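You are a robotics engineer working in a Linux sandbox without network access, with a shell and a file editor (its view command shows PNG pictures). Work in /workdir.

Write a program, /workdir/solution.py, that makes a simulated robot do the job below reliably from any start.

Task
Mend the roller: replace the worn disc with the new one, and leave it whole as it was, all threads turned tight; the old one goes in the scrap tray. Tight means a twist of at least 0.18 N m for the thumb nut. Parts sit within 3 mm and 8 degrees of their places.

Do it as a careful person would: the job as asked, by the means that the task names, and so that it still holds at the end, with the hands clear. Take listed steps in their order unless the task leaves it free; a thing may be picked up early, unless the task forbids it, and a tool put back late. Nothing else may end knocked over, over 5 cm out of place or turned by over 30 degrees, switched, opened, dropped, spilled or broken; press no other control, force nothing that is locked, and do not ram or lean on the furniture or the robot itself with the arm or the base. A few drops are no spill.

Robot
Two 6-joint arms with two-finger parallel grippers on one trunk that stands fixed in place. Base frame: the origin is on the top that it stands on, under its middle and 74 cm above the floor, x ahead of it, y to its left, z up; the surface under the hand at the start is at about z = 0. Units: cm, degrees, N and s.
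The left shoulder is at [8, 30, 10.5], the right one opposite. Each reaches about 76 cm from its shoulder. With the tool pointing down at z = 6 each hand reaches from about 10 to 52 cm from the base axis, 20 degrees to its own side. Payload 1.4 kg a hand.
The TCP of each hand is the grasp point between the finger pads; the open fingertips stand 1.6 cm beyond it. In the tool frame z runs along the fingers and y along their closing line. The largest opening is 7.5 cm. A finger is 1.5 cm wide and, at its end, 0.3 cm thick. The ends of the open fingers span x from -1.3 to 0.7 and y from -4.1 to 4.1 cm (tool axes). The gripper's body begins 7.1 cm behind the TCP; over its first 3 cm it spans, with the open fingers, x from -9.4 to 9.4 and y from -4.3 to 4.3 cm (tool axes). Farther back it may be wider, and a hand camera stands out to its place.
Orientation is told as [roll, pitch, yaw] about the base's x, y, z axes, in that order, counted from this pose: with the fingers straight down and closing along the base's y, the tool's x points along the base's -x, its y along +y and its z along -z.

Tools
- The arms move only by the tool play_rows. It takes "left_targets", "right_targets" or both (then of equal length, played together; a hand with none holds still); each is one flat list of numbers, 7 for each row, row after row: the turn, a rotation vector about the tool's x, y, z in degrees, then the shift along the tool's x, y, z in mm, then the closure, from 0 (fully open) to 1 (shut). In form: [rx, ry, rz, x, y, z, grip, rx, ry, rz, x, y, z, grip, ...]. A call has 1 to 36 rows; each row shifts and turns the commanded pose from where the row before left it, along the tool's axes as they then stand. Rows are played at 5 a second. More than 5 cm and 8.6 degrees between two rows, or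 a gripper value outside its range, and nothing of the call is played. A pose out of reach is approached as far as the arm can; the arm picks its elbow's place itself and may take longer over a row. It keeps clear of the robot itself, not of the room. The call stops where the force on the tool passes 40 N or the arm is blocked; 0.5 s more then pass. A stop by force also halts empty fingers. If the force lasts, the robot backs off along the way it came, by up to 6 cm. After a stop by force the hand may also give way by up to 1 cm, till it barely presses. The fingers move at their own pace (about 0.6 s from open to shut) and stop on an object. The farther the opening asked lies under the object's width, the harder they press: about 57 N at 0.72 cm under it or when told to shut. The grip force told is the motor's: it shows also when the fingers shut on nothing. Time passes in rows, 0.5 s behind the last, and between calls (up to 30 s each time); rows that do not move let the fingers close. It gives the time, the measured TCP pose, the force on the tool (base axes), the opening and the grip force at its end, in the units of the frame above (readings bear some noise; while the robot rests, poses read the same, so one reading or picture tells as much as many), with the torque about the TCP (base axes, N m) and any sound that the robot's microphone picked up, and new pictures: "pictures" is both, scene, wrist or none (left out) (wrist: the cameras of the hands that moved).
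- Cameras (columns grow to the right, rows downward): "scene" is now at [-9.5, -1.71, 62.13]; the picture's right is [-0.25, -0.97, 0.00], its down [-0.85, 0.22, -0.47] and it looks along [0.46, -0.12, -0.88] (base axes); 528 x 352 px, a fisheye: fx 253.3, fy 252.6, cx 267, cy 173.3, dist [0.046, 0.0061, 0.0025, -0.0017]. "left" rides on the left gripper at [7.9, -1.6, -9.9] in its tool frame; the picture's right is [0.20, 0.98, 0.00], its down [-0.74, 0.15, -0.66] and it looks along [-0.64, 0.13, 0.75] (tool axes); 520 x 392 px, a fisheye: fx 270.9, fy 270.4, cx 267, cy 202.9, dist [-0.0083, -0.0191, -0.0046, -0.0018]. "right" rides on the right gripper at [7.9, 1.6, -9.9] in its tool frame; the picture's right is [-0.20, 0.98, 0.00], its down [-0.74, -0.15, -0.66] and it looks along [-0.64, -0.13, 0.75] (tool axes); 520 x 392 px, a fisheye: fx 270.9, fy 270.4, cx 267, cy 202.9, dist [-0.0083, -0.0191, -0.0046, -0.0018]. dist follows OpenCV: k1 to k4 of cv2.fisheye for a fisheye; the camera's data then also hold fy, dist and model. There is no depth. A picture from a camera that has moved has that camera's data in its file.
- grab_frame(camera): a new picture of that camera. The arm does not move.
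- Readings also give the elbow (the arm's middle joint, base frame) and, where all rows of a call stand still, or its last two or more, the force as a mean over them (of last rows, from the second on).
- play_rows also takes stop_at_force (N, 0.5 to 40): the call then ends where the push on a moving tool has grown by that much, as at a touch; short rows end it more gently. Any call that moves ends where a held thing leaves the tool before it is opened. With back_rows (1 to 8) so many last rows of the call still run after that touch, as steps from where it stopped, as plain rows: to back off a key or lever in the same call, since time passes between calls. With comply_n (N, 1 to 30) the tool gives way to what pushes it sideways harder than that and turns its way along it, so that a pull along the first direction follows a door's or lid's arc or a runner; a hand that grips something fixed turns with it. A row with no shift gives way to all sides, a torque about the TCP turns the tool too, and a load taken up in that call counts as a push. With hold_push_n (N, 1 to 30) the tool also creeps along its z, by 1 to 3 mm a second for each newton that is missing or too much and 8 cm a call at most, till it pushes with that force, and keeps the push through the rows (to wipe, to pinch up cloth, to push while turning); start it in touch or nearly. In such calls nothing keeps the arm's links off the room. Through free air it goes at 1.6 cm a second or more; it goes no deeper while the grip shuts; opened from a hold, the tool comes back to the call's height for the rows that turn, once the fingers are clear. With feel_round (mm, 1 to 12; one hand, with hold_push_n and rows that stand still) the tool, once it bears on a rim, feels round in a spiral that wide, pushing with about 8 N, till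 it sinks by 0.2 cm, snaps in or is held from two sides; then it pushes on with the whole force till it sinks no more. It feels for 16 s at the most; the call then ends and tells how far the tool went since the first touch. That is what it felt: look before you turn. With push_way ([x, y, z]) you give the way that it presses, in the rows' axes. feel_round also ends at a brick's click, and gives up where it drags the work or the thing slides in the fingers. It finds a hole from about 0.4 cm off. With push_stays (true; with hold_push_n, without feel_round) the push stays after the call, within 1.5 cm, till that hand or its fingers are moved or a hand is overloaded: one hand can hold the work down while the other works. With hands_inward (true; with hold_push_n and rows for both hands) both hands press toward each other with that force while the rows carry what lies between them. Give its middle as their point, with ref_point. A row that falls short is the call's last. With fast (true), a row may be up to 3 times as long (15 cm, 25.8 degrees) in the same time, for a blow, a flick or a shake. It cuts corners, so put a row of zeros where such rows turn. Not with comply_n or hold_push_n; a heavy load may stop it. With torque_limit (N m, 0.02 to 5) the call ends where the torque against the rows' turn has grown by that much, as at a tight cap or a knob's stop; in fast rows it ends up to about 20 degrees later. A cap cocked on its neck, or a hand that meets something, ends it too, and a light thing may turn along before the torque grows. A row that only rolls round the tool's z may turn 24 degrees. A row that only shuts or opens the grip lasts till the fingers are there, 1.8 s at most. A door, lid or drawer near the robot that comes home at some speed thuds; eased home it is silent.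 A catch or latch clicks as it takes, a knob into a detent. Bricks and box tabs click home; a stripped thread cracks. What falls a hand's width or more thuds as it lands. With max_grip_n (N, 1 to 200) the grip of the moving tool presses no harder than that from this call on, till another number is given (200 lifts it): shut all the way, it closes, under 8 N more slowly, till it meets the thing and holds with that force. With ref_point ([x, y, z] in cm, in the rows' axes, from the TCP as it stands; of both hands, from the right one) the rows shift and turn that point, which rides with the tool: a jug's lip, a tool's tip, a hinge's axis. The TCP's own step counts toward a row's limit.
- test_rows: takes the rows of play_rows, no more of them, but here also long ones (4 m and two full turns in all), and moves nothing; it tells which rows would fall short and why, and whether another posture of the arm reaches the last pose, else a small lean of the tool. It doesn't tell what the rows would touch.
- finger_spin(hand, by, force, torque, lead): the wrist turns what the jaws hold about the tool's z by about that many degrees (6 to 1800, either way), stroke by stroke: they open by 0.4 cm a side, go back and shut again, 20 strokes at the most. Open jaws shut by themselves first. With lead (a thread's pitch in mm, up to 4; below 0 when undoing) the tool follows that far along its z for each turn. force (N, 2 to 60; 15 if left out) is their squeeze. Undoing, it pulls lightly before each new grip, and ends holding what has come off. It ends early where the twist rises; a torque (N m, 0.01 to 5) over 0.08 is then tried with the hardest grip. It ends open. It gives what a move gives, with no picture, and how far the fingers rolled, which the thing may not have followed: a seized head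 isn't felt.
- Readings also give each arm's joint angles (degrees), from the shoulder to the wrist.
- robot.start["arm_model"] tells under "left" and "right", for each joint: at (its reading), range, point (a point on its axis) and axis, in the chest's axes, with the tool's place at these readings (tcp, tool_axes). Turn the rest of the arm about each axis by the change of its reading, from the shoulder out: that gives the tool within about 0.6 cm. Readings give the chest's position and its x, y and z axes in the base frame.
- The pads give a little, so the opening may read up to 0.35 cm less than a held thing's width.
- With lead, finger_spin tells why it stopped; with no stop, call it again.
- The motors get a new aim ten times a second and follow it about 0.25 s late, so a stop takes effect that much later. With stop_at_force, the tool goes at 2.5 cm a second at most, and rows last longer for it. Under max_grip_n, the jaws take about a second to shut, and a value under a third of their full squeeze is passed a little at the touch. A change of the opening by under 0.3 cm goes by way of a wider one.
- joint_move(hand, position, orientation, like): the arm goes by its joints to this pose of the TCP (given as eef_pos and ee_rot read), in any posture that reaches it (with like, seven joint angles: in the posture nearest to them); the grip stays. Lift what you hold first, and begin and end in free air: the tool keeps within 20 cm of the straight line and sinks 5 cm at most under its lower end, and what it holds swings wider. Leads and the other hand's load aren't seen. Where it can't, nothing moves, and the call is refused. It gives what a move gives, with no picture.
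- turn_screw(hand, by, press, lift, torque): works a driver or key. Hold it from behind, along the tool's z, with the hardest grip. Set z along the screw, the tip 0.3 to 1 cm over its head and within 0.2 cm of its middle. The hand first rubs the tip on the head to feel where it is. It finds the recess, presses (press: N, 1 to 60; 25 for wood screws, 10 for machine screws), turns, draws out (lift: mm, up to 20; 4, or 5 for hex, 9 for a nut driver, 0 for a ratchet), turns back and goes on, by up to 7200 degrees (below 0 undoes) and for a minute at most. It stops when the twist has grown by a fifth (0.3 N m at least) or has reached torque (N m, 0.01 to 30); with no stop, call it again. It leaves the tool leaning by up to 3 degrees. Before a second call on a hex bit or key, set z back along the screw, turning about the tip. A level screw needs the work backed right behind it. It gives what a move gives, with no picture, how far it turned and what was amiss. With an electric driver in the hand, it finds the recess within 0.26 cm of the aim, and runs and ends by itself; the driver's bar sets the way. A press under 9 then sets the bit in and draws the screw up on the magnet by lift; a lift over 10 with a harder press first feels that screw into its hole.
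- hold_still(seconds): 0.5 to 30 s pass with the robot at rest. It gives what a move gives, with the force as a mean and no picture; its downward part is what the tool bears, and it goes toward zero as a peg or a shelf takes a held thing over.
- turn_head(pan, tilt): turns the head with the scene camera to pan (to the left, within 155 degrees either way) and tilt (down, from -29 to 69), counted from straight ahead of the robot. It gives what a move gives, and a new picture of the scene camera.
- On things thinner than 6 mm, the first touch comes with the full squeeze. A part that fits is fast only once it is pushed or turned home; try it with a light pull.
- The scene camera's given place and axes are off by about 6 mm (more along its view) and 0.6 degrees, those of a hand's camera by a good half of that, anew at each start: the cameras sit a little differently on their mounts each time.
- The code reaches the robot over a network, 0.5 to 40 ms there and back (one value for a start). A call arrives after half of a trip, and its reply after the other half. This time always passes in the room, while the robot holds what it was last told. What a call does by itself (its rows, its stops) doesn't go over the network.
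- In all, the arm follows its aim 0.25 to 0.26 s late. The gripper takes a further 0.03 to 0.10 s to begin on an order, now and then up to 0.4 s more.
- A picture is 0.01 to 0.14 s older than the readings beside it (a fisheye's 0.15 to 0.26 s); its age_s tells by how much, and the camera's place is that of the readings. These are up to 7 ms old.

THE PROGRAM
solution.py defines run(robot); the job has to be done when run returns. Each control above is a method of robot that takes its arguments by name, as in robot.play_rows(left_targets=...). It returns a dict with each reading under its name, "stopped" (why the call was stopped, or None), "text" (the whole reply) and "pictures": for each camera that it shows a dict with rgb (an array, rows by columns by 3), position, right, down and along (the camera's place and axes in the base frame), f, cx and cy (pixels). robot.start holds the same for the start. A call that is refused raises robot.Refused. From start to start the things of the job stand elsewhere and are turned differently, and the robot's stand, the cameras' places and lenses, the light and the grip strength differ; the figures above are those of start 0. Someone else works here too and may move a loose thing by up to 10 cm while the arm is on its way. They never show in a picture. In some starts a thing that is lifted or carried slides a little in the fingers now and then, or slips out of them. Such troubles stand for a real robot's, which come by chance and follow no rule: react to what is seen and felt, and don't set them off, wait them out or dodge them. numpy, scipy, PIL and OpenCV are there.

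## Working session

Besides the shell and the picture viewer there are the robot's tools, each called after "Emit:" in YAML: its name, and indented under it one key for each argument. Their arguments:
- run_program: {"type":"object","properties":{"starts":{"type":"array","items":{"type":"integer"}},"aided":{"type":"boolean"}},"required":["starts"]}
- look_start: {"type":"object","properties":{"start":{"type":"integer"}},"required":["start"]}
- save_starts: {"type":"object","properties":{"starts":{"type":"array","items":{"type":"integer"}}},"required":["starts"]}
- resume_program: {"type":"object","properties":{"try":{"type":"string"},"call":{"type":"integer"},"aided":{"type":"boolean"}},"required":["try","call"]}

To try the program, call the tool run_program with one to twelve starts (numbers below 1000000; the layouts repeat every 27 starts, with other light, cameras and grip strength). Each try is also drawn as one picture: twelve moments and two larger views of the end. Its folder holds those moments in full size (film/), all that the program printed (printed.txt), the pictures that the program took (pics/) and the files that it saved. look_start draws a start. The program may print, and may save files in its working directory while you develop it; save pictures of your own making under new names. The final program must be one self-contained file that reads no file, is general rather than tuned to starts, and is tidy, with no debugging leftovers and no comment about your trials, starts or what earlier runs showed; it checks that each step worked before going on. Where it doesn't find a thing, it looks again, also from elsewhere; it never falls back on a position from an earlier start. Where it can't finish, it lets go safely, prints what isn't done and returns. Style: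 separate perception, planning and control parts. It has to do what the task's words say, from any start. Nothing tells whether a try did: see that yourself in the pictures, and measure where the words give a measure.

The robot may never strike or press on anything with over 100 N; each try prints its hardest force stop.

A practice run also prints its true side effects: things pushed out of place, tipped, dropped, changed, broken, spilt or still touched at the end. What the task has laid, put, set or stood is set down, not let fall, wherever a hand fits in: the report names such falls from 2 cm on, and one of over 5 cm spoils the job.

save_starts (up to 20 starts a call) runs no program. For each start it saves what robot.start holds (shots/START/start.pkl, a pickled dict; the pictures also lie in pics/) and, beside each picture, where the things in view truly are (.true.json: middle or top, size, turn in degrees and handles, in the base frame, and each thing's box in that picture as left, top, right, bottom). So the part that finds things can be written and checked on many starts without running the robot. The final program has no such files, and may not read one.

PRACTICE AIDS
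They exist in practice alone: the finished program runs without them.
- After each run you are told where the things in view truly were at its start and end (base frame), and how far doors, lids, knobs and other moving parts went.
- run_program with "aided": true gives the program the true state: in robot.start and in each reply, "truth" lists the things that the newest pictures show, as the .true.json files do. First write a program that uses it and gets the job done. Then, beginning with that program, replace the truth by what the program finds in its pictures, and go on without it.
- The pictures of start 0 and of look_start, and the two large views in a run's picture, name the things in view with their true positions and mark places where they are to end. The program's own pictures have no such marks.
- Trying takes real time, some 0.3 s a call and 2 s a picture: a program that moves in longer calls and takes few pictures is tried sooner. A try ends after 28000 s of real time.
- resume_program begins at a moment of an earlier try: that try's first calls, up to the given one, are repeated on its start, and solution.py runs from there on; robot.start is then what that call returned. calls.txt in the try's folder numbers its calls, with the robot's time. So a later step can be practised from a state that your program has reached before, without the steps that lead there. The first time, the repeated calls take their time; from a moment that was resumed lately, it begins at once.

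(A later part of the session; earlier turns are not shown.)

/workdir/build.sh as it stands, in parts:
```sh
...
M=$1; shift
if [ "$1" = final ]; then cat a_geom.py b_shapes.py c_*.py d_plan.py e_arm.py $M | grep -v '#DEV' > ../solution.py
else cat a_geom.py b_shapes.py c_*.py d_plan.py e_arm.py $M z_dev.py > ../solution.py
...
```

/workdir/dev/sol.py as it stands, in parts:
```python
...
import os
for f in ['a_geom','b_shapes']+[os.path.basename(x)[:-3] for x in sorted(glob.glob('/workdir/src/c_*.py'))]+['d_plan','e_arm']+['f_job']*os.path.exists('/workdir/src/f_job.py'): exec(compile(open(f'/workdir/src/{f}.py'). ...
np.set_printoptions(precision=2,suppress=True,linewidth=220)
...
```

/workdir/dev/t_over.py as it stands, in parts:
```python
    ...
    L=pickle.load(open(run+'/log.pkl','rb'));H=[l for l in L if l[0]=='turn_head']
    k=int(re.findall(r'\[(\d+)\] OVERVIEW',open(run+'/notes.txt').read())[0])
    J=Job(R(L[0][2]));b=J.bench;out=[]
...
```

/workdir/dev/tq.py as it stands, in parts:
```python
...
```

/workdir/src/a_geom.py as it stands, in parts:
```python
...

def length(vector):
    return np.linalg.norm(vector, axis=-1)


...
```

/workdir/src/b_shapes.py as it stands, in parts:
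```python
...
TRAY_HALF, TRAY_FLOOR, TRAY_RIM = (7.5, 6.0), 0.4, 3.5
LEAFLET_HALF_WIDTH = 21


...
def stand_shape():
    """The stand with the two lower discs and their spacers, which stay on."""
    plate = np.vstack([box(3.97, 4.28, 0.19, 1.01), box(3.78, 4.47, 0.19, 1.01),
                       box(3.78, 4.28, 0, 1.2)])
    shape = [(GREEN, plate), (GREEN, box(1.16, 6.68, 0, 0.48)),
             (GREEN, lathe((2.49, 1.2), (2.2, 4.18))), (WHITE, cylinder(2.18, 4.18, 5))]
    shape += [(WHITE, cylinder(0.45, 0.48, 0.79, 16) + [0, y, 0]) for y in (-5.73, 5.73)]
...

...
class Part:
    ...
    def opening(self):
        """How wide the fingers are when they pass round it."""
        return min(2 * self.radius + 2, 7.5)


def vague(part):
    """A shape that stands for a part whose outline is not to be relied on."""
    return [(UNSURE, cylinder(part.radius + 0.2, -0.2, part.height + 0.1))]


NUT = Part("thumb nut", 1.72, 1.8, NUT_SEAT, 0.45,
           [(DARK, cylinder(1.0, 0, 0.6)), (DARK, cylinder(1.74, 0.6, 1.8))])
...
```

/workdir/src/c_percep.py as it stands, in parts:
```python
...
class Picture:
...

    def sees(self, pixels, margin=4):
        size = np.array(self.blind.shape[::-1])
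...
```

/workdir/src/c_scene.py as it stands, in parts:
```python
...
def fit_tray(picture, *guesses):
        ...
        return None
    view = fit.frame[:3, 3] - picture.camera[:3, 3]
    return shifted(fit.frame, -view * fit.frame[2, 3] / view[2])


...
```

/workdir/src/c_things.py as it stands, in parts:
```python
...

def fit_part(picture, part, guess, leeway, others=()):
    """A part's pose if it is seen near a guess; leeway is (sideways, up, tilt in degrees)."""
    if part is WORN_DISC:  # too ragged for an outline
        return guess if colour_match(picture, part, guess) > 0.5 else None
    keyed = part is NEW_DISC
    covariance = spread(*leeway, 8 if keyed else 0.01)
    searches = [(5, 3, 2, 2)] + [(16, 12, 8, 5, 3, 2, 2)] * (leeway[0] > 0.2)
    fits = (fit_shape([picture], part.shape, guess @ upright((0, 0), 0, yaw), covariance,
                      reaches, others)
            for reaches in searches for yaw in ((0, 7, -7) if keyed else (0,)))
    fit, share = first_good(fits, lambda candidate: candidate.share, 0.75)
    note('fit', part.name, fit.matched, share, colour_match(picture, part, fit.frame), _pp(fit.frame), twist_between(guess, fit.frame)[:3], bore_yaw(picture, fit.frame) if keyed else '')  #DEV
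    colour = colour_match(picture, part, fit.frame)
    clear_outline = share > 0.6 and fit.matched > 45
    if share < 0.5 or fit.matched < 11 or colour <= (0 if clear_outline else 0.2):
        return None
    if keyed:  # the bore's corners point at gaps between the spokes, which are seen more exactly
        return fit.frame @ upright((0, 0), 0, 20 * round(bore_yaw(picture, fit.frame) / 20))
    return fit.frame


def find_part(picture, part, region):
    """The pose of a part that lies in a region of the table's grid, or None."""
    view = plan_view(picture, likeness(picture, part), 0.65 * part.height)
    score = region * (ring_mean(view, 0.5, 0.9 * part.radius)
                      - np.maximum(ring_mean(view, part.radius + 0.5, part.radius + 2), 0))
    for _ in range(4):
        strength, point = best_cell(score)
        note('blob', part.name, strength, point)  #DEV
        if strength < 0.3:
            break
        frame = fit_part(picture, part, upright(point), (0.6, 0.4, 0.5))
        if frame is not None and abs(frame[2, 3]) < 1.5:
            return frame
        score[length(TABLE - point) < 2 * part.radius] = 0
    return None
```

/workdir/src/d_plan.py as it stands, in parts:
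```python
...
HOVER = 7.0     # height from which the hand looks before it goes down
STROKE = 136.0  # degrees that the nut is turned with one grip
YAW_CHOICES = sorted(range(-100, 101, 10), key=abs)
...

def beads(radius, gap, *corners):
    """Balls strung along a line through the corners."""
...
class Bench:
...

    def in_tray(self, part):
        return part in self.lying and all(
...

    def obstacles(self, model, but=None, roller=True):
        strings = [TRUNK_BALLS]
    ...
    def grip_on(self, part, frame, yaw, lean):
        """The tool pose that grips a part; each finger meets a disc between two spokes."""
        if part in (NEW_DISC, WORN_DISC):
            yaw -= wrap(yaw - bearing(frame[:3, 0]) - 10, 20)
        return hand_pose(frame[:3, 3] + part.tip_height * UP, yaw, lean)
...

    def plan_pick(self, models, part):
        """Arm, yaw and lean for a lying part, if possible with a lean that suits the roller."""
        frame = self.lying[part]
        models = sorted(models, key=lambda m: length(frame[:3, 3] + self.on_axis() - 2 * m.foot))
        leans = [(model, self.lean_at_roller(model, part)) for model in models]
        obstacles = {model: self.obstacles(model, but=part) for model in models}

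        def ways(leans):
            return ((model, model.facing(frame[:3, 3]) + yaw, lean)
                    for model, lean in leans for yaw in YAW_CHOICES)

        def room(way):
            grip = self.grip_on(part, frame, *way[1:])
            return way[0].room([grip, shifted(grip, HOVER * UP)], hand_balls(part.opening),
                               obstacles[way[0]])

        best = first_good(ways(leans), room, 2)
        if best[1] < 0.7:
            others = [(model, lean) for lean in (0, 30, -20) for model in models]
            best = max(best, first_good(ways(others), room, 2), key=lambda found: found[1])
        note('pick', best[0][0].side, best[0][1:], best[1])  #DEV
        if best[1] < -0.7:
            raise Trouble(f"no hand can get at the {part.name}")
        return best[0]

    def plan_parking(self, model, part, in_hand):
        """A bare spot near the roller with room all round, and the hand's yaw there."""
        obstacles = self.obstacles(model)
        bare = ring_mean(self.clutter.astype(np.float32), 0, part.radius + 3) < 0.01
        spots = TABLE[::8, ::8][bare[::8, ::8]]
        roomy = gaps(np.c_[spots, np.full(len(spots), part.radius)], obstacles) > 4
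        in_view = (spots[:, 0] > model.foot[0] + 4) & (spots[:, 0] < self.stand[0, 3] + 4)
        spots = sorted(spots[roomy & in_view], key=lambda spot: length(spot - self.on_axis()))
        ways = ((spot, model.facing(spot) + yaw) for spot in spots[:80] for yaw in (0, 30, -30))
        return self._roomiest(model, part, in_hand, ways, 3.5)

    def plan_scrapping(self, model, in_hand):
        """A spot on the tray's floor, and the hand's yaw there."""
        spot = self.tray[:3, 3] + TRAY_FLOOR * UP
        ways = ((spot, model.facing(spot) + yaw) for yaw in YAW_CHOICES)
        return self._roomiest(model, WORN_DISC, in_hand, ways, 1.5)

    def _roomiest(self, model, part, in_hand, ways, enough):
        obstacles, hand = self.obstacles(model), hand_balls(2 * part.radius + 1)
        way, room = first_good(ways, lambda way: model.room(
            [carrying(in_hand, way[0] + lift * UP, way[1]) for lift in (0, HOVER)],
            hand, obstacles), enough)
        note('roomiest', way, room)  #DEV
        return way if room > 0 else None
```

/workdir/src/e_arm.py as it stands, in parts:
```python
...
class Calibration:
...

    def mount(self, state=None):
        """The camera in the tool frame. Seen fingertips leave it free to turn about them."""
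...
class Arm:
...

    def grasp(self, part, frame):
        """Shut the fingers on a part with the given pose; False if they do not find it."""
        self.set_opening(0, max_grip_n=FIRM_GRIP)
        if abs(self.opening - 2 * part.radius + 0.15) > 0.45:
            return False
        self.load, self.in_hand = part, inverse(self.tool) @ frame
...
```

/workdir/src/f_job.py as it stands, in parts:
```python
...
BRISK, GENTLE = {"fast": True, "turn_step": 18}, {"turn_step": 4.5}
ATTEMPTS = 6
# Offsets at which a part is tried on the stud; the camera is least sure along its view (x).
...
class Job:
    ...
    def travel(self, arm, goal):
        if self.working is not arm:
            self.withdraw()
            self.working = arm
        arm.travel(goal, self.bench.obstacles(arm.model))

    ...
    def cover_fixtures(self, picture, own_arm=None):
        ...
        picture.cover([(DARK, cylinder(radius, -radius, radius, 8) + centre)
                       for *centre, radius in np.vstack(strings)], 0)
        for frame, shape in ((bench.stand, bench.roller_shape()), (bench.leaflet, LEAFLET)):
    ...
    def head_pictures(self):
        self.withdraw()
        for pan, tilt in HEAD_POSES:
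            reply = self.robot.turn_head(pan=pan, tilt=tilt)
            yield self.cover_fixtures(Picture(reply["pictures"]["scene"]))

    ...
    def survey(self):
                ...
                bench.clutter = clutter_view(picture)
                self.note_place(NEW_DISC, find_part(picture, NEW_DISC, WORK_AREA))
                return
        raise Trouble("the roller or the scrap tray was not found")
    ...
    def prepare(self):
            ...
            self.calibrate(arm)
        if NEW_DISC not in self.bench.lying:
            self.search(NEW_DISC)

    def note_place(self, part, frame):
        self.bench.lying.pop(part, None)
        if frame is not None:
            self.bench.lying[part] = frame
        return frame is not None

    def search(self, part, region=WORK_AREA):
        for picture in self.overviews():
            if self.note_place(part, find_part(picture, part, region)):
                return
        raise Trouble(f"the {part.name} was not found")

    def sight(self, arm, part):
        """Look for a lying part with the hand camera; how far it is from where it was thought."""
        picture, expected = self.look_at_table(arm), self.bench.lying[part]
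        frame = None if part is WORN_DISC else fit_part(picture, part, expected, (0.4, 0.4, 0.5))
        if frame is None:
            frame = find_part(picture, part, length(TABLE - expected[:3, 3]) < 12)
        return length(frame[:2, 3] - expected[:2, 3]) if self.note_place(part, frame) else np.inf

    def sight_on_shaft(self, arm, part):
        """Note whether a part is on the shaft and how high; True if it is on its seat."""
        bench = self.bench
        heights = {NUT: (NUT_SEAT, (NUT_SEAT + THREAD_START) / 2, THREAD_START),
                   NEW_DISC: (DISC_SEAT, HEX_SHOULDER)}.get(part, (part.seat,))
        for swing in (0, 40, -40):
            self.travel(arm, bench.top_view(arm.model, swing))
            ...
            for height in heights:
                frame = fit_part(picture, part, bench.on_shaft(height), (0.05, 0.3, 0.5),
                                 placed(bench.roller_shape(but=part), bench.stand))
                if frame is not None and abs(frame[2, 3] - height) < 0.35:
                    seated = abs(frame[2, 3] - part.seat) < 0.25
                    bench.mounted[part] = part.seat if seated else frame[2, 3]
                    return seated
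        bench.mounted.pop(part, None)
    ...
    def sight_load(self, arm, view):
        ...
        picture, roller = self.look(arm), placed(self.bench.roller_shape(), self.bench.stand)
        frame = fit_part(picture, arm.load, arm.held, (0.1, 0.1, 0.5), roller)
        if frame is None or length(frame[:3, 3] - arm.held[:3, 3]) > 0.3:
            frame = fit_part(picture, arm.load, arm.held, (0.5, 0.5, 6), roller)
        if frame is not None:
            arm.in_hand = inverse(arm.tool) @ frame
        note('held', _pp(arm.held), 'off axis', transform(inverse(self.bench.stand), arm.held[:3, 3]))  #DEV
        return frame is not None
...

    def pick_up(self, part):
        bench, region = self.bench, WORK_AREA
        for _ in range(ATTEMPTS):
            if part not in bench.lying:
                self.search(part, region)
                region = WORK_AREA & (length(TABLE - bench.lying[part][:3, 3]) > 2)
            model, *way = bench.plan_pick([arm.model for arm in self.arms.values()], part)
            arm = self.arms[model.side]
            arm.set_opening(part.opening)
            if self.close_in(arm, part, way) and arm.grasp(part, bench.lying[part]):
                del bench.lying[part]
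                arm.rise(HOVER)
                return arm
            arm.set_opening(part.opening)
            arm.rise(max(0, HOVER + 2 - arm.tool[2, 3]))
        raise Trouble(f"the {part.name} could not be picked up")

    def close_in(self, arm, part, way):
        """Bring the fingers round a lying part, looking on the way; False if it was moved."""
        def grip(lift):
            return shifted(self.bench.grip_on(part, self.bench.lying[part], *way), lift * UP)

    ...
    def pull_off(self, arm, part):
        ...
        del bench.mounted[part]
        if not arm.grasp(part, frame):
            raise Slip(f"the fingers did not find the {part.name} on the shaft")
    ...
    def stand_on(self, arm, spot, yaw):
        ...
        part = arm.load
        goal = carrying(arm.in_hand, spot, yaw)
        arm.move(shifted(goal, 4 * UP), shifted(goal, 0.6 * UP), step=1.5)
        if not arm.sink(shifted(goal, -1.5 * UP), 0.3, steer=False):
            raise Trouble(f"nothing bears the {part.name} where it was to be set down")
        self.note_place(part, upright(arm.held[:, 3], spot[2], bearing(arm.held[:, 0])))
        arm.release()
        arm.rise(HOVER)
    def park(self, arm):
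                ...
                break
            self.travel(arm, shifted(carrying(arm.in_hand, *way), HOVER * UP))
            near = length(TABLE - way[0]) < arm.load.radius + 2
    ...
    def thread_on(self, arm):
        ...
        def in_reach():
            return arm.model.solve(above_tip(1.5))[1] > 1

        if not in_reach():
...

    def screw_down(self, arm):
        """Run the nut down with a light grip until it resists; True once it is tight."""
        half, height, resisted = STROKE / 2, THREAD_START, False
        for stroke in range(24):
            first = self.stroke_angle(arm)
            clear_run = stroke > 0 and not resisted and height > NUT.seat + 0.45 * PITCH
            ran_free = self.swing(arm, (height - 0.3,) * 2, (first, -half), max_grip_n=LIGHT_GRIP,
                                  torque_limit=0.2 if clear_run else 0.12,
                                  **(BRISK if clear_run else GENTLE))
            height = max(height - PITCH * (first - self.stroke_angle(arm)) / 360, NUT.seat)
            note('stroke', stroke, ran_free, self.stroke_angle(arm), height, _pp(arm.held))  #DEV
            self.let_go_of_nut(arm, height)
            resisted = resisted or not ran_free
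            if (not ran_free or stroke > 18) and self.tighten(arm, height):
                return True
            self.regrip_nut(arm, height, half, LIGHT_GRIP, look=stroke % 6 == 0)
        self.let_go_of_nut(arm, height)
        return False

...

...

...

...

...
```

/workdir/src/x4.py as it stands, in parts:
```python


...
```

```bash
cd /workdir; cp -r src src_v1; cd dev; python3 - <<'EOF'
from ed import *
sub('b_shapes.py','''        return min(2 * self.radius + 2, 7.5)
''','''        return min(2 * self.radius + 2, 7.5)

    def middle(self, frame):
        return transform(frame, UP * self.height / 2)

    def clearance(self, tilt):
        """How high its middle is above what it rests on, when its axis is tilted."""
        return self.radius * abs(np.sin(tilt * DEG)) + self.height / 2 * abs(np.cos(tilt * DEG))
''')
sub('b_shapes.py','''LEAFLET_HALF_WIDTH = 21
''','''PLATE_HALF, PLATE_TOP = (3.97, 4.47), 1.2
LEAFLET_HALF_WIDTH = 21
''')
sub('b_shapes.py','''    plate = np.vstack([box(3.97, 4.28, 0.19, 1.01), box(3.78, 4.47, 0.19, 1.01),
                       box(3.78, 4.28, 0, 1.2)])
''','''    (x, y), top, bevel = PLATE_HALF, PLATE_TOP, 0.19
    plate = np.vstack([box(x, y - bevel, bevel, top - bevel), box(x - bevel, y, bevel, top - bevel),
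                       box(x - bevel, y - bevel, 0, top)])
''')
sub('b_shapes.py','lathe((2.49, 1.2), (2.2, 4.18))','lathe((2.49, top), (2.2, 4.18))')
sub('c_percep.py','''    def sees(self''','''    def in_line_with(self, point, height):
        """The point at some height that is seen in the same place as the given one."""
        view = point - self.camera[:3, 3]
        return point + view * (height - point[2]) / view[2]

    def sees(self''')
sub('c_scene.py','''    view = fit.frame[:3, 3] - picture.camera[:3, 3]
    return shifted(fit.frame, -view * fit.frame[2, 3] / view[2])
''','''    return pose(picture.in_line_with(fit.frame[:3, 3], 0), fit.frame[:3, :3])
''')
s=open('../src/c_things.py').read()
s=s[:s.index('def fit_part')]+'''def fit_part(picture, part, guess, leeway, others=()):
    """The fit of a part that is seen near a guess; leeway is (sideways, up, tilt in degrees)."""
    keyed, axis = part is NEW_DISC, guess[:3, 2]
    covariance = spread(*leeway, 0.01 + 15 * length(axis[:2]))
    covariance[3:, 3:] += keyed * np.outer(axis, axis) * (8 * DEG) ** 2
    searches = [(5, 3, 2, 2)] + [(16, 12, 8, 5, 3, 2, 2)] * (leeway[0] > 0.2)
    fits = (fit_shape([picture], part.shape, guess @ upright((0, 0), 0, yaw), covariance,
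                      reaches, others)
            for reaches in searches for yaw in ((0, 7, -7) if keyed else (0,)))
    if part is WORN_DISC:  # too ragged for an outline
        return Fit(guess, covariance, 0, 1.0) if colour_match(picture, part, guess) > 0.5 else None
    fit, share = first_good(fits, lambda candidate: candidate.share, 0.75)
    colour = colour_match(picture, part, fit.frame)
    note('fit', part.name, fit.matched, share, colour, _pp(fit.frame), twist_between(guess, fit.frame)[:3], bore_yaw(picture, fit.frame) if keyed else '')  #DEV
    clear_outline = share > 0.6 and fit.matched > 45
    if share < 0.5 or fit.matched < 11 or colour <= (0 if clear_outline else 0.2):
        return None
    if keyed:  # the bore's corners point at gaps between the spokes, which are seen more exactly
        fit.frame = fit.frame @ upright((0, 0), 0, 20 * round(bore_yaw(picture, fit.frame) / 20))
    return fit


def spot_part(picture, part, region):
    """The middle of the patch in a region of the table's grid that is most like a part."""
    height = 0.6 * part.height
    view = plan_view(picture, likeness(picture, part), height)
    strength, point = best_cell(region * (
        ring_mean(view, 0.5, 0.9 * part.radius)
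        - np.maximum(ring_mean(view, part.radius + 0.5, part.radius + 2), 0)))
    note('blob', part.name, strength, point)  #DEV
    return point + UP * height if strength > (0.2 if part is FLANGE else 0.35) else None


def stances(picture, part, patch, floor):
    """The poses in which a part may rest at a patch: upright, upside down or on its rim."""
    attitudes = [(0, 0)] + [(90, yaw) for yaw in range(0, 180, 30)]
    if part is NUT:  # the others are alike on both sides
        attitudes += [(tilt + 180, yaw) for tilt, yaw in attitudes]
    for tilt, yaw in attitudes:
        axes = euler(0, tilt, yaw)
        middle = picture.in_line_with(patch, PLATE_TOP + part.clearance(tilt))
        middle = picture.in_line_with(patch, floor(middle) + part.clearance(tilt))
        yield pose(middle - axes[:, 2] * part.height / 2, axes)


def find_part(picture, part, expected, floor):
    """The pose of a part that lies as expected or near there; floor(point) is what bears it."""
    def rating(fit):
        if fit is None:
            return 0
        middle = part.middle(fit.frame)
        gap = middle[2] - part.clearance(tilt_of(fit.frame)) - floor(middle)
        return fit.share - np.clip(abs(gap) - 0.15, 0, 0.35)

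    patch = spot_part(picture, part, length(TABLE - expected[:3, 3]) < 12)
    guesses = [] if patch is None else list(stances(picture, part, patch, floor))
    if part is not WORN_DISC:
        guesses.insert(0, expected)
    best = None, 0
    for leeway, enough in (((0.5, 0.4, 0.5), 0.6), ((0.6, 0.6, 20), 0)):
        fits = (fit_part(picture, part, guess, leeway) for guess in guesses)
        best = max(best, first_good(fits, rating, 0.9 if part is NUT else 0.6), key=lambda found: found[1])
        if best[1] > enough:
            note('FOUND', part.name, best[1], part.middle(best[0].frame), tilt_of(best[0].frame), bearing(best[0].frame[:, 2]))  #DEV
            return best[0].frame
    return None


'''
open('../src/c_things.py','w').write(s)

# planning
sub('d_plan.py','''STROKE = 136.0''','''MAX_LEAN = 40   # degrees that the hand can lean at the table
STROKE = 136.0''')
sub('d_plan.py','''def beads(''','''def upright_lean(in_hand):
    """The hand's lean at which a held part is upright."""
    return np.arctan2(-in_hand[0, 2], -in_hand[2, 2]) / DEG


def footing(part, in_hand):
    """Where the table is in the tool frame when a held part stands as upright as it can."""
    axes = hand_pose(UP, 0, np.clip(upright_lean(in_hand), -MAX_LEAN, MAX_LEAN))[:3, :3]
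    tilt = tilt_of(axes @ in_hand[:3, :3])
    return pose(part.middle(in_hand) - axes[2] * part.clearance(tilt), axes.T)


def beads(''')
cut('d_plan.py','    def in_tray','    def obstacles','''    def floor(self, point):
        """The height of what lies under a point."""
        for frame, half, height in ((self.tray, TRAY_HALF, TRAY_FLOOR),
                                    (self.stand, PLATE_HALF, PLATE_TOP)):
            if all(np.abs(transform(inverse(frame), point)[:2]) < half):
                return height
        return 0.0

    def in_tray(self, part):
        return part in self.lying and self.floor(part.middle(self.lying[part])) == TRAY_FLOOR

''')
sub('d_plan.py','''        if part in (NEW_DISC, WORN_DISC):
            yaw -=''','''        if not is_upright(frame):
            axes = hand_pose(UP, yaw, lean)[:3, :3]
            return pose(part.middle(frame) - axes @ (PAD_END - 0.3 * UP), axes)
        if part in (NEW_DISC, WORN_DISC):
            yaw -=''')
sub('a_geom.py','''def length(''','''def is_upright(frame):
    return tilt_of(frame) < 10


def length(''')
cut('d_plan.py','    def plan_pick','    def plan_parking','''    def plan_pick(self, models, part):
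        """Arm, yaw and lean for a lying part, or None where no hand gets at it."""
        frame, middle = self.lying[part], part.middle(self.lying[part])
        models = sorted(models, key=lambda model: length(middle + self.on_axis() - 2 * model.foot))
        obstacles = {model: self.obstacles(model, but=part) for model in models}

        def ways(leans):
            return [(model, model.facing(middle) + yaw, lean)
                    for model, lean in leans for yaw in YAW_CHOICES]

        def room(way):
            grip = self.grip_on(part, frame, *way[1:])
            return way[0].room([grip, shifted(grip, HOVER * UP)], hand_balls(part.opening),
                               obstacles[way[0]])

        if is_upright(frame):
            fitting = ways([(model, self.lean_at_roller(model, part)) for model in models])
        elif tilt_of(frame) > 170:
            fitting = ways([(model, lean) for lean in (MAX_LEAN, -MAX_LEAN) for model in models])
        else:  # across its level diameter, leaning so that the hand can tip it upright
            fitting = [(model, bearing(-way * frame[:, 2]), way * lean)
                       for lean in (MAX_LEAN, 25, 10, -5) for way in (1, -1) for model in models]
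        best = first_good(fitting, room, 2)
        if best[1] < 0.7:
            others = ways([(model, lean) for lean in (30, 15, MAX_LEAN, 0, -20) for model in models])
            best = max(best, first_good(others, room, 2), key=lambda found: found[1])
        note('pick', best[0][0].side, best[0][1:], best[1])  #DEV
        return best[0] if best[1] > -0.7 else None

''')
cut('d_plan.py','    def plan_parking','''        note('roomiest''','''    def plan_parking(self, model, part, in_hand):
        """The tool pose that stands a held part on a bare spot near the roller, or None."""
        obstacles = self.obstacles(model)
        bare = ring_mean(self.clutter.astype(np.float32), 0, part.radius + 3) < 0.01
        spots = TABLE[::8, ::8][bare[::8, ::8]]
        roomy = gaps(np.c_[spots, np.full(len(spots), part.radius)], obstacles) > 4
        in_view = (spots[:, 0] > model.foot[0] + 4) & (spots[:, 0] < self.stand[0, 3] + 4)
        spots = sorted(spots[roomy & in_view], key=lambda spot: length(spot - self.on_axis()))
        yaws = (0, 30, -30) if upright_lean(in_hand) > 0 else (0, 45, -45, 80, -80)
        ways = ((spot, model.facing(spot) + yaw) for spot in spots[:80] for yaw in yaws)
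        return self._roomiest(model, part, in_hand, ways, 3.5)

    def plan_scrapping(self, model, in_hand):
        """A spot on the tray's floor, and the hand's yaw there."""
        spot = self.tray[:3, 3] + TRAY_FLOOR * UP
        ways = ((spot, model.facing(spot) + yaw) for yaw in YAW_CHOICES)
        return self._roomiest(model, WORN_DISC, in_hand, ways, 1.5)

    def _roomiest(self, model, part, in_hand, ways, enough):
        obstacles, hand = self.obstacles(model), hand_balls(2 * part.radius + 1)
        way, room = first_good(ways, lambda way: model.room(
            [setting_down(part, in_hand, way[0] + lift * UP, way[1]) for lift in (0, HOVER)],
            hand, obstacles), enough)
''')
sub('d_plan.py','"""The tool pose that stands a held part on a bare spot near the roller, or None."""','"""A bare spot near the roller with room all round, and the hand\'s yaw there."""')
cut('d_plan.py','def footing','def beads','''def setting_down(part, in_hand, spot, yaw):
    """The tool pose that stands a held part on a spot, as upright as the hand can lean."""
    tool = hand_pose(spot, yaw, np.clip(upright_lean(in_hand), -MAX_LEAN, MAX_LEAN))
    held = tool @ in_hand
    return shifted(tool, spot + UP * part.clearance(tilt_of(held)) - part.middle(held))


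''')

sub('e_arm.py','''        if abs(self.opening - 2 * part.radius + 0.15) > 0.45:
''','''        if not least_width < self.opening < 2 * part.radius + 0.4:
''')
sub('e_arm.py','def grasp(self, part, frame):','def grasp(self, part, frame, least_width):')

# job
sub('f_job.py','''                       for *centre, radius in np.vstack(strings)], 0)''','''                       for *centre, radius in np.vstack(strings)], 2)''')
sub('f_job.py','''        self.withdraw()
        for pan, tilt in HEAD_POSES:
''','''        for pan, tilt in HEAD_POSES:
            self.withdraw()
''')
sub('f_job.py','''                self.note_place(NEW_DISC, find_part(picture, NEW_DISC, WORK_AREA))
''','''                self.spot(picture, NEW_DISC, WORK_AREA)
''')
cut('f_job.py','        if NEW_DISC not in self.bench.lying:','    def sight_on_shaft','''        if NEW_DISC not in self.bench.lying:
            next(self.search(NEW_DISC))

    def spot(self, picture, part, region):
        """Note the place where a picture seems to show a part."""
        patch = spot_part(picture, part, region)
        if patch is not None:
            self.bench.lying[part] = upright(patch, self.bench.floor(patch))
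        return patch is not None

    def search(self, part):
        """Look from ever other places; each step notes a new place where the part may be."""
        region = WORK_AREA.copy()
        for picture in self.overviews():
            if self.spot(picture, part, region):
                region &= length(TABLE - self.bench.lying[part][:3, 3]) > 2 * part.radius
                yield
        raise Trouble(f"the {part.name} was not found within reach")

    def sight(self, arm, part):
        """Look for a lying part with the hand camera; how far its pose is from what was thought."""
        picture, expected = self.look_at_table(arm), self.bench.lying.pop(part)
        frame = find_part(picture, part, expected, self.bench.floor)
        if frame is None:
            return np.inf
        self.bench.lying[part] = frame
        return length((frame - expected)[:2, 3]) + 2 * length((frame - expected)[:3, 2])

''')
sub('f_job.py','''                frame = fit_part(picture, part, bench.on_shaft(height), (0.05, 0.3, 0.5),
                                 placed(bench.roller_shape(but=part), bench.stand))
                if frame is not None and abs(frame[2, 3] - height) < 0.35:
                    seated = abs(frame[2, 3] - part.seat) < 0.25
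                    bench.mounted[part] = part.seat if seated else frame[2, 3]
''','''                fit = fit_part(picture, part, bench.on_shaft(height), (0.05, 0.3, 0.5),
                               placed(bench.roller_shape(but=part), bench.stand))
                if fit and abs(fit.frame[2, 3] - height) < 0.35:
                    seated = abs(fit.frame[2, 3] - part.seat) < 0.25
                    bench.mounted[part] = part.seat if seated else fit.frame[2, 3]
''')
sub('f_job.py','''        frame = fit_part(picture, arm.load, arm.held, (0.1, 0.1, 0.5), roller)
        if frame is None or length(frame[:3, 3] - arm.held[:3, 3]) > 0.3:
            frame = fit_part(picture, arm.load, arm.held, (0.5, 0.5, 6), roller)
        if frame is not None:
            arm.in_hand = inverse(arm.tool) @ frame
''','''        fit = fit_part(picture, arm.load, arm.held, (0.1, 0.1, 0.5), roller)
        if not fit or length(fit.frame[:3, 3] - arm.held[:3, 3]) > 0.3:
            fit = fit_part(picture, arm.load, arm.held, (0.5, 0.5, 6), roller)
        if fit:
            arm.in_hand = inverse(arm.tool) @ fit.frame
''')
sub('f_job.py','''        return frame is not None

    # ---- taking hold''','''        return bool(fit)

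    # ---- taking hold''')
cut('f_job.py','    def pick_up','    def close_in','''    def pick_up(self, part):
        bench, search = self.bench, self.search(part)
        for _ in range(2 * ATTEMPTS):
            if part not in bench.lying:
                next(search)
            plan = bench.plan_pick([arm.model for arm in self.arms.values()], part)
            if plan is None:
                del bench.lying[part]
                continue
            arm = self.arms[plan[0].side]
            arm.set_opening(part.opening)
            if (self.close_in(arm, part, plan[1:])
                    and arm.grasp(part, bench.lying[part], part.height - 0.4)):
                del bench.lying[part]
                arm.rise(HOVER)
                return arm
            arm.set_opening(part.opening)
            arm.rise(max(0, HOVER + 2 - arm.tool[2, 3]))
        raise Trouble(f"the {part.name} could not be picked up")

''')
sub('f_job.py','if not arm.grasp(part, frame):','if not arm.grasp(part, frame, 2 * part.radius - 0.6):')
sub('f_job.py','''        goal = carrying(arm.in_hand, spot, yaw)
''','''        goal = setting_down(part, arm.in_hand, spot, yaw)
''')
sub('f_job.py','shifted(goal, -1.5 * UP), 0.3','shifted(goal, -2.5 * UP), 0.3')
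sub('f_job.py','''        self.note_place(part, upright(arm.held[:, 3], spot[2], bearing(arm.held[:, 0])))
''','''        self.bench.lying[part] = goal @ arm.in_hand
''')
sub('f_job.py','self.travel(arm, shifted(carrying(arm.in_hand, *way), HOVER * UP))','self.travel(arm, shifted(setting_down(arm.load, arm.in_hand, *way), HOVER * UP))',0)
sub('f_job.py','''            return arm.model.solve(above_tip(1.5))[1] > 1
''','''            tool = above_tip(1.5)
            return tilt_of(tool) > 175 - MAX_LEAN and arm.model.solve(tool)[1] > 1
''')
cut('f_job.py','    def screw_down','    # ---- the steps','''    def screw_down(self, arm):
        """Run the nut down with a light grip, the last part by feel; True once it is tight."""
        half, height, running = STROKE / 2, THREAD_START, True
        for stroke in range(24):
            first, tight = self.stroke_angle(arm), False
            if running:
                free = self.swing(arm, (height - 0.3,) * 2, (first, -half), max_grip_n=LIGHT_GRIP,
                                  torque_limit=0.2, **(BRISK if stroke else GENTLE))
            else:
                free, tight = True, self.tighten(arm, height)
            height = max(height - PITCH * (first - self.stroke_angle(arm)) / 360, NUT.seat)
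            note('stroke', stroke, free, self.stroke_angle(arm), height, _pp(arm.held))  #DEV
            self.let_go_of_nut(arm, height)
            if tight:
                return True
            running = free and height > NUT.seat + PITCH * (STROKE + 20) / 360
            self.regrip_nut(arm, height, half, LIGHT_GRIP if running else FIRM_GRIP,
                            look=stroke % 6 == 0 or not running)
        self.let_go_of_nut(arm, height)
        return False

    def tighten(self, arm, height):
        """One stroke in small steps, with the torque read at rest; True once it is enough."""
        angle, step = STROKE / 2, 6
        while angle > -STROKE / 2:
            self.swing(arm, (height, height), (angle, angle - step), rest=2)
            note('tighten', angle, arm.torque[2], _tp(arm.tool))  #DEV
            if arm.torque[2] > TIGHT:
                return True
            angle, step = angle - step, 6 if arm.torque[2] < TIGHT / 2 else 3
        return False

''')
cut('f_job.py','    def set_aside','    def mount','''    def set_aside(self, part):
        self.park(self.take(part))
        return True

    def scrap(self, part):
        arm = self.take(part)
        self.put_in_tray(arm)
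        self.sight(arm, part)
        return self.bench.in_tray(part)

''')
sub('f_job.py','ATTEMPTS = 6','ATTEMPTS = 8')
EOF
cd ..; ./build.sh "f_job.py x4.py"; grep -n "note_place\|\.search(" src/*.py
```

```text
src/f_job.py:130:            next(self.search(NEW_DISC))
src/f_job.py:205:        bench, search = self.bench, self.search(part)
```

```bash
cd /workdir; cat > src/x6.py <<'EOF'


# drop test: the fingers are opened on the way
_play=Arm.play;_B={'n':0};_rng=[None]
def _dropping(self, commands, closures=None, **o):
    if _rng[0] is None: _rng[0]=np.random.default_rng(int(abs(self.robot.start['pictures']['scene']['position'][0])*1e4)+_SEED)
    rng=_rng[0]
    if self.load and closures is None and len(commands)>=7 and _B['n']>0 and not o and length(commands[-1][:2,3]-commands[0][:2,3])>3 and rng.random()<0.7:
        _B['n']-=1
        k=int(rng.integers(2,len(commands)+1));c=self.closure_for(self.opening+1.0)
        note('DROP',self.load.name,commands[k-1][:3,3])
        _play(self, commands[:k]+[commands[k-1]]*2, [1.0]*(k-2)+[c]*4)
        return _play(self,[self.command],[1.0])
    return _play(self,commands,closures,**o)
Arm.play=_dropping
_persist=Job.persist
def _p2(self,part,attempt):
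    _B['n']=_NDROP[part is NUT]
    return _persist(self,part,attempt)
Job.persist=_p2
_SEED=0;_NDROP=(1,2)
EOF
cat > dev/dr.sh <<'EOF'
#!/bin/bash
# dr.sh RUNGLOB: drops and where they landed
for d in /workdir/runs/$1; do echo "== $(basename $d): $(tail -1 $d/printed.txt | cut -c1-70) calls $(tail -1 $d/notes.txt | sed 's/\].*//')"
python3 - $d <<'PY'
import re,sys
t=open(sys.argv[1]+'/notes.txt').read()
D=list(re.finditer(r'\[(\d+)\] DROP ([a-z ]+) \[',t))
for m,nx in zip(D,D[1:]+[None]):
    seg=t[m.end():nx.start() if nx else None];n=m.group(2)
    seg=seg.split('CHECKPOINT')[0]
    tr=re.search(r'TRUTH %s (\[.*\]) (\S+) (\S+)'%n.replace('new ',''),seg)
    print('  ',m.group(1),n.split()[n[0] in 'te'],tr and tr.group(1)+' t'+tr.group(3),'seen',' '.join('%.0f'%float(x) for x in re.findall(r'FOUND %s \S+ \[.*\] (\S+)'%n,seg)),'| picks',' '.join('%.1f'%float(x) for x in re.findall(r'\] pick .* (\S+)\n',seg)))
PY
done
EOF
chmod +x dev/dr.sh; ./build.sh "f_job.py x4.py x6.py"
```

```text
(no output)
```

Emit:
run_program:
  starts: [0,1,2,3,5,7]
  aided: true

```text
start 0: the program ran to its end; ended at 699 s after 482 calls; force stops 0; side effects: none; picture: runs/013_start0/film.png
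truly, at the start (base frame, cm): disc middle [26.0, 3.0, 6.0], turned -90.0 degrees; disc middle [26.0, 3.0, 8.8], turned -90.0 degrees; disc middle [15.9, -19.4, 1.0], turned 29.0 degrees; end flange middle [26.0, 3.0, 13.1], turned -90.0 degrees; thumb nut middle [26.0, 3.0, 14.5], turned -90.0 degrees; worn disc middle [26.0, 3.0, 11.6], turned -90.0 degrees; roll scrap top [21.2, 24.8, 0.4], turned -111.0 degrees; scrap tray middle [21.2, 24.8, 1.8], turned -111.0 degrees; roller leaflet middle [47.8, 12.3, 13.3], turned -91.0 degrees
truly, at the end (base frame, cm): disc middle [26.0, 3.0, 6.0], turned -90.0 degrees; disc middle [26.0, 3.0, 8.8], turned -90.0 degrees; nylon spacer middle [26.0, 3.0, 10.2], turned -90.0 degrees; disc middle [26.0, 3.0, 11.6], turned 31.0 degrees; end flange middle [26.1, 3.0, 13.1], turned -89.0 degrees; thumb nut middle [26.0, 3.0, 14.5], turned 140.0 degrees; worn disc middle [21.2, 25.7, 1.4], turned -161.0 degrees; roll scrap top [21.2, 24.8, 0.4], turned -111.0 degrees; roller leaflet middle [47.8, 12.3, 13.3], turned -91.0 degrees; scrap tray middle [21.2, 24.8, 1.8], turned -111.0 degrees
the thumb nut slipped out of the fingers
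the end flange slipped out of the fingers
the worn disc slipped out of the fingers
the new disc slipped out of the fingers
the thumb nut slipped out of the fingers
The roller is mended, its nut is tight, and the worn disc is in the scrap tray.

start 1: the program ran to its end; ended at 574 s after 396 calls; force stops 0; side effects: none; picture: runs/013_start1/film.png
truly, at the start (base frame, cm): disc middle [26.0, 8.0, 6.0], turned -90.0 degrees; nylon spacer middle [26.0, 8.0, 7.4], turned -90.0 degrees; disc middle [26.0, 8.0, 8.8], turned -90.0 degrees; nylon spacer middle [26.0, 8.0, 10.2], turned -90.0 degrees; disc middle [18.9, -4.1, 1.0], turned 155.0 degrees; end flange middle [26.0, 8.0, 13.1], turned -90.0 degrees; thumb nut middle [26.0, 8.0, 14.5], turned -90.0 degrees; worn disc middle [26.0, 8.0, 11.6], turned -90.0 degrees; roll scrap top [25.6, 27.2, 0.4], turned -73.0 degrees; scrap tray middle [25.6, 27.2, 1.8], turned -73.0 degrees; roller leaflet middle [47.7, 8.6, 13.3], turned -86.0 degrees
truly, at the end (base frame, cm): disc middle [26.0, 8.0, 6.0], turned -90.0 degrees; nylon spacer middle [26.0, 8.0, 7.4], turned -90.0 degrees; disc middle [26.0, 8.0, 8.8], turned -90.0 degrees; nylon spacer middle [26.0, 8.0, 10.2], turned -90.0 degrees; disc middle [26.0, 8.0, 11.6], turned 93.0 degrees; end flange middle [26.1, 8.0, 13.1], turned -36.0 degrees; thumb nut middle [27.6, 0.2, 1.1], turned -58.0 degrees; worn disc middle [25.9, 27.5, 1.4], turned -46.0 degrees; roll scrap top [25.6, 27.2, 0.4], turned -73.0 degrees; scrap tray middle [25.6, 27.2, 1.8], turned -73.0 degrees; roller leaflet middle [47.7, 8.6, 13.3], turned -86.0 degrees
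the thumb nut slipped out of the fingers
the end flange slipped out of the fingers
the worn disc slipped out of the fingers
the end flange slipped out of the fingers
the thumb nut slipped out of the fingers
the thumb nut slipped out of the fingers
Stopped: the thumb nut was not found within reach. Not done: fit and tighten the thumb nut; move the hands clear

start 2: the program ran to its end; ended at 687 s after 498 calls; force stops 0; side effects: none; picture: runs/013_start2/film.png
truly, at the start (base frame, cm): disc middle [31.0, -2.0, 6.0], turned -90.0 degrees; disc middle [31.0, -2.0, 8.8], turned -90.0 degrees; disc middle [33.5, -19.4, 1.0], turned -134.0 degrees; end flange middle [31.0, -2.0, 13.1], turned -90.0 degrees; thumb nut middle [31.0, -2.0, 14.5], turned -90.0 degrees; worn disc middle [31.0, -2.0, 11.6], turned -90.0 degrees; roll scrap top [28.1, 21.7, 0.4], turned -71.0 degrees; scrap tray middle [28.1, 21.7, 1.8], turned -71.0 degrees; roller leaflet middle [50.5, -2.8, 13.3], turned -92.0 degrees
truly, at the end (base frame, cm): disc middle [31.0, -2.0, 6.0], turned -90.0 degrees; nylon spacer middle [31.0, -2.0, 7.4], turned -90.0 degrees; disc middle [31.0, -2.0, 8.8], turned -90.0 degrees; nylon spacer middle [31.0, -2.0, 10.2], turned -89.0 degrees; disc middle [31.0, -2.0, 11.6], turned -89.0 degrees; end flange middle [31.1, -2.0, 13.1], turned -90.0 degrees; thumb nut middle [31.0, -2.0, 14.5], turned -9.0 degrees; worn disc middle [28.2, 21.9, 1.4], turned -54.0 degrees; roll scrap top [28.1, 21.7, 0.4], turned -71.0 degrees; roller leaflet middle [50.5, -2.8, 13.3], turned -92.0 degrees; scrap tray middle [28.1, 21.7, 1.8], turned -71.0 degrees
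the end flange slipped out of the fingers
the thumb nut slipped out of the fingers
the thumb nut slipped out of the fingers
The roller is mended, its nut is tight, and the worn disc is in the scrap tray.

start 3: the program ran to its end; ended at 324 s after 212 calls; force stops 0; side effects: roll disc worn was dropped, not set down; picture: runs/013_start3/film.png
truly, at the start (base frame, cm): disc middle [26.0, -12.0, 6.0], turned -90.0 degrees; nylon spacer middle [26.0, -12.0, 7.4], turned -90.0 degrees; disc middle [26.0, -12.0, 8.8], turned -90.0 degrees; nylon spacer middle [26.0, -12.0, 10.2], turned -90.0 degrees; disc middle [21.0, -36.0, 1.0], turned -34.0 degrees; end flange middle [26.0, -12.0, 13.1], turned -90.0 degrees; thumb nut middle [26.0, -12.0, 14.5], turned -90.0 degrees; worn disc middle [26.0, -12.0, 11.6], turned -90.0 degrees; roll scrap top [14.4, 2.0, 0.4], turned -85.0 degrees; roller leaflet middle [44.6, -20.3, 13.3], turned -91.0 degrees; scrap tray middle [14.4, 2.0, 1.8], turned -85.0 degrees
truly, at the end (base frame, cm): disc middle [26.0, -12.0, 6.0], turned -90.0 degrees; disc middle [26.0, -12.0, 8.8], turned -90.0 degrees; nylon spacer middle [26.0, -12.0, 10.2], turned -90.0 degrees; disc middle [21.0, -36.0, 1.0], turned -34.0 degrees; end flange middle [29.6, 7.9, 0.5], turned -44.0 degrees; thumb nut middle [27.8, -26.3, 0.9], turned -139.0 degrees; worn disc middle [7.0, -5.0, 2.8], turned 17.0 degrees; roll scrap top [14.3, 2.1, 0.4], turned -86.0 degrees; roller leaflet middle [44.6, -20.3, 13.3], turned -91.0 degrees; rose boutonniere middle [21.1, 83.0, 1.3], turned -10.0 degrees; scrap tray middle [14.3, 2.1, 1.8], turned -86.0 degrees
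the end flange slipped out of the fingers
the worn disc slipped out of the fingers
Stopped: the worn disc was not found within reach. Not done: scrap the worn disc; fit the new disc; fit the end flange; fit and tighten the thumb nut; move the hands clear

start 5: the program ran to its end; ended at 544 s after 378 calls; force stops 0; side effects: roll disc worn was dropped, not set down; picture: runs/013_start5/film.png
truly, at the start (base frame, cm): disc middle [21.0, -2.0, 6.0], turned -90.0 degrees; disc middle [21.0, -2.0, 8.8], turned -90.0 degrees; disc middle [23.7, -17.7, 1.0], turned 155.0 degrees; end flange middle [21.0, -2.0, 13.1], turned -90.0 degrees; thumb nut middle [21.0, -2.0, 14.5], turned -90.0 degrees; worn disc middle [21.0, -2.0, 11.6], turned -90.0 degrees; roll scrap top [17.0, 12.1, 0.4], turned -69.0 degrees; roller leaflet middle [42.7, -3.2, 13.3], turned -88.0 degrees; scrap tray middle [17.0, 12.1, 1.8], turned -69.0 degrees
truly, at the end (base frame, cm): disc middle [21.0, -2.0, 6.0], turned -90.0 degrees; disc middle [21.0, -2.0, 8.8], turned -90.0 degrees; disc middle [21.0, -2.0, 11.6], turned -150.0 degrees; end flange middle [21.0, -2.0, 13.1], turned -65.0 degrees; thumb nut middle [6.8, -5.6, 0.9], turned -162.0 degrees; worn disc middle [17.1, 12.4, 1.4], turned 15.0 degrees; roll scrap top [17.1, 12.1, 0.4], turned -69.0 degrees; scrap tray middle [17.1, 12.1, 1.8], turned -69.0 degrees; roller leaflet middle [42.7, -3.2, 13.3], turned -88.0 degrees
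the thumb nut slipped out of the fingers
the end flange slipped out of the fingers
the worn disc slipped out of the fingers
the new disc slipped out of the fingers
the end flange slipped out of the fingers
the thumb nut slipped out of the fingers
Stopped: the thumb nut was not found within reach. Not done: fit and tighten the thumb nut; move the hands clear

start 7: the program ran to its end; ended at 286 s after 183 calls; force stops 0; side effects: none; picture: runs/013_start7/film.png
truly, at the start (base frame, cm): disc middle [26.0, -7.0, 6.0], turned -90.0 degrees; disc middle [26.0, -7.0, 8.8], turned -90.0 degrees; disc middle [25.2, -19.1, 1.0], turned -52.0 degrees; end flange middle [26.0, -7.0, 13.1], turned -90.0 degrees; thumb nut middle [26.0, -7.0, 14.5], turned -90.0 degrees; worn disc middle [26.0, -7.0, 11.6], turned -90.0 degrees; roll scrap top [19.1, 7.0, 0.4], turned -58.0 degrees; roller leaflet middle [47.6, -13.7, 13.3], turned -83.0 degrees; scrap tray middle [19.1, 7.0, 1.8], turned -58.0 degrees
truly, at the end (base frame, cm): disc middle [26.0, -7.0, 6.0], turned -90.0 degrees; disc middle [26.0, -7.0, 8.8], turned -90.0 degrees; disc middle [25.2, -19.1, 1.0], turned -52.0 degrees; end flange middle [25.7, -7.7, 14.8], turned -67.0 degrees; thumb nut middle [11.3, -6.9, 0.9], turned -104.0 degrees; worn disc middle [26.0, -7.0, 11.6], turned -90.0 degrees; scrap tray middle [19.1, 7.0, 1.8], turned -58.0 degrees; roller leaflet middle [47.6, -13.7, 13.3], turned -83.0 degrees
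the thumb nut slipped out of the fingers
the end flange slipped out of the fingers
Stopped: the left arm was held up on its way. Not done: take off the end flange; scrap the worn disc; fit the new disc; fit the end flange; fit and tighten the thumb nut; move the hands clear
```

```bash
cd /workdir; dev/dr.sh '013_*'; python3 dev/tq.py '013_*[02]'
```

```text
== 013_start0: The roller is mended, its nut is tight, and the worn disc is in the sc calls [482
   100 nut [16.6, 5.9, 0.9] t180 seen 180 180 180 180 | picks 2.2 2.2
   146 flange [12.5, 5.4, 7.5] t0 seen  | picks 
   175 worn [29.0, 16.3, 1.0] t180 seen 0 0 0 0 | picks 2.9
   220 new [21.5, -14.5, 1.0] t0 seen 0 0 0 | picks 3.1
   317 nut [13.2, -5.9, 0.9] t0 seen 0 0 0 | picks 4.2
== 013_start1: Stopped: the thumb nut was not found within reach. Not done: fit and t calls [396
   101 nut [18.6, 8.3, 0.9] t0 seen 0 0 0 | picks 1.9
   141 flange [26.0, 7.9, 13.1] t0 seen  | picks 
   170 worn [25.7, 27.7, 8.7] t0 seen 0 | picks 
   255 flange [17.6, 6.9, 0.5] t0 seen 0 0 0 | picks 0.9
   315 nut [26.6, -12.9, 0.9] t0 seen 0 0 0 | picks 3.0
   337 nut [27.6, 0.2, 1.1] t14 seen 0 0 | picks 1.9 0.1
== 013_start2: The roller is mended, its nut is tight, and the worn disc is in the sc calls [498
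   196 flange [17.9, 1.1, 0.5] t0 seen 0 0 0 | picks 3.7
   253 nut [21.9, -5.5, 0.9] t0 seen 0 0 0 | picks 2.3
   277 nut [23.7, -23.8, 0.9] t180 seen 180 180 180 180 90 90 90 90 90 0 0 1 | picks 3.1 2.3 2.3 2.3 2.3 2.3
== 013_start3: Stopped: the worn disc was not found within reach. Not done: scrap the calls [212
   116 flange [30.0, 9.7, 0.5] t0 seen 0 0 0 0 0 | picks 4.0 2.3
   164 worn [7.0, -5.0, 2.8] t52 seen  | picks 0.1
== 013_start5: Stopped: the thumb nut was not found within reach. Not done: fit and t calls [378
   98 nut [14.2, -5.8, 0.9] t0 seen 0 0 0 | picks 1.5
   136 flange [28.3, -11.4, 0.5] t0 seen 0 0 0 | picks 2.1
   175 worn [18.0, 8.6, 1.4] t0 seen 0 0 0 0 | picks 0.4
   218 new [23.7, -17.6, 1.0] t0 seen 0 0 0 | picks 2.7
   280 flange [30.9, -29.1, 0.5] t0 seen 0 1 1 | picks 2.3
   336 nut [6.8, -5.6, 0.9] t0 seen  | picks 2.3 -2.6 -1.6
== 013_start7: Stopped: the left arm was held up on its way. Not done: take off the e calls [183
   101 nut [11.2, -6.7, 0.9] t0 seen 0 0 0 | picks 3.9
   140 flange [25.7, -7.7, 14.8] t65 seen  | picks 1.5 1.1 1.5
_start0 [] 0.03 0.02 0.05 0.04 0.01 -0.02 0.07 0.05 0.03 -0.02 0.02 0.64 | undo 0.22 0.74 0.73 0.50 0.73 0.94 0.82 0.68 | probes 3
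_start2 [] -0.02 0.02 0.03 0.02 0.02 0.06 0.06 0.00 0.05 -0.04 0.02 0.72 | undo 0.42 0.88 0.90 0.69 0.60 0.52 0.44 0.47 | probes 3
```

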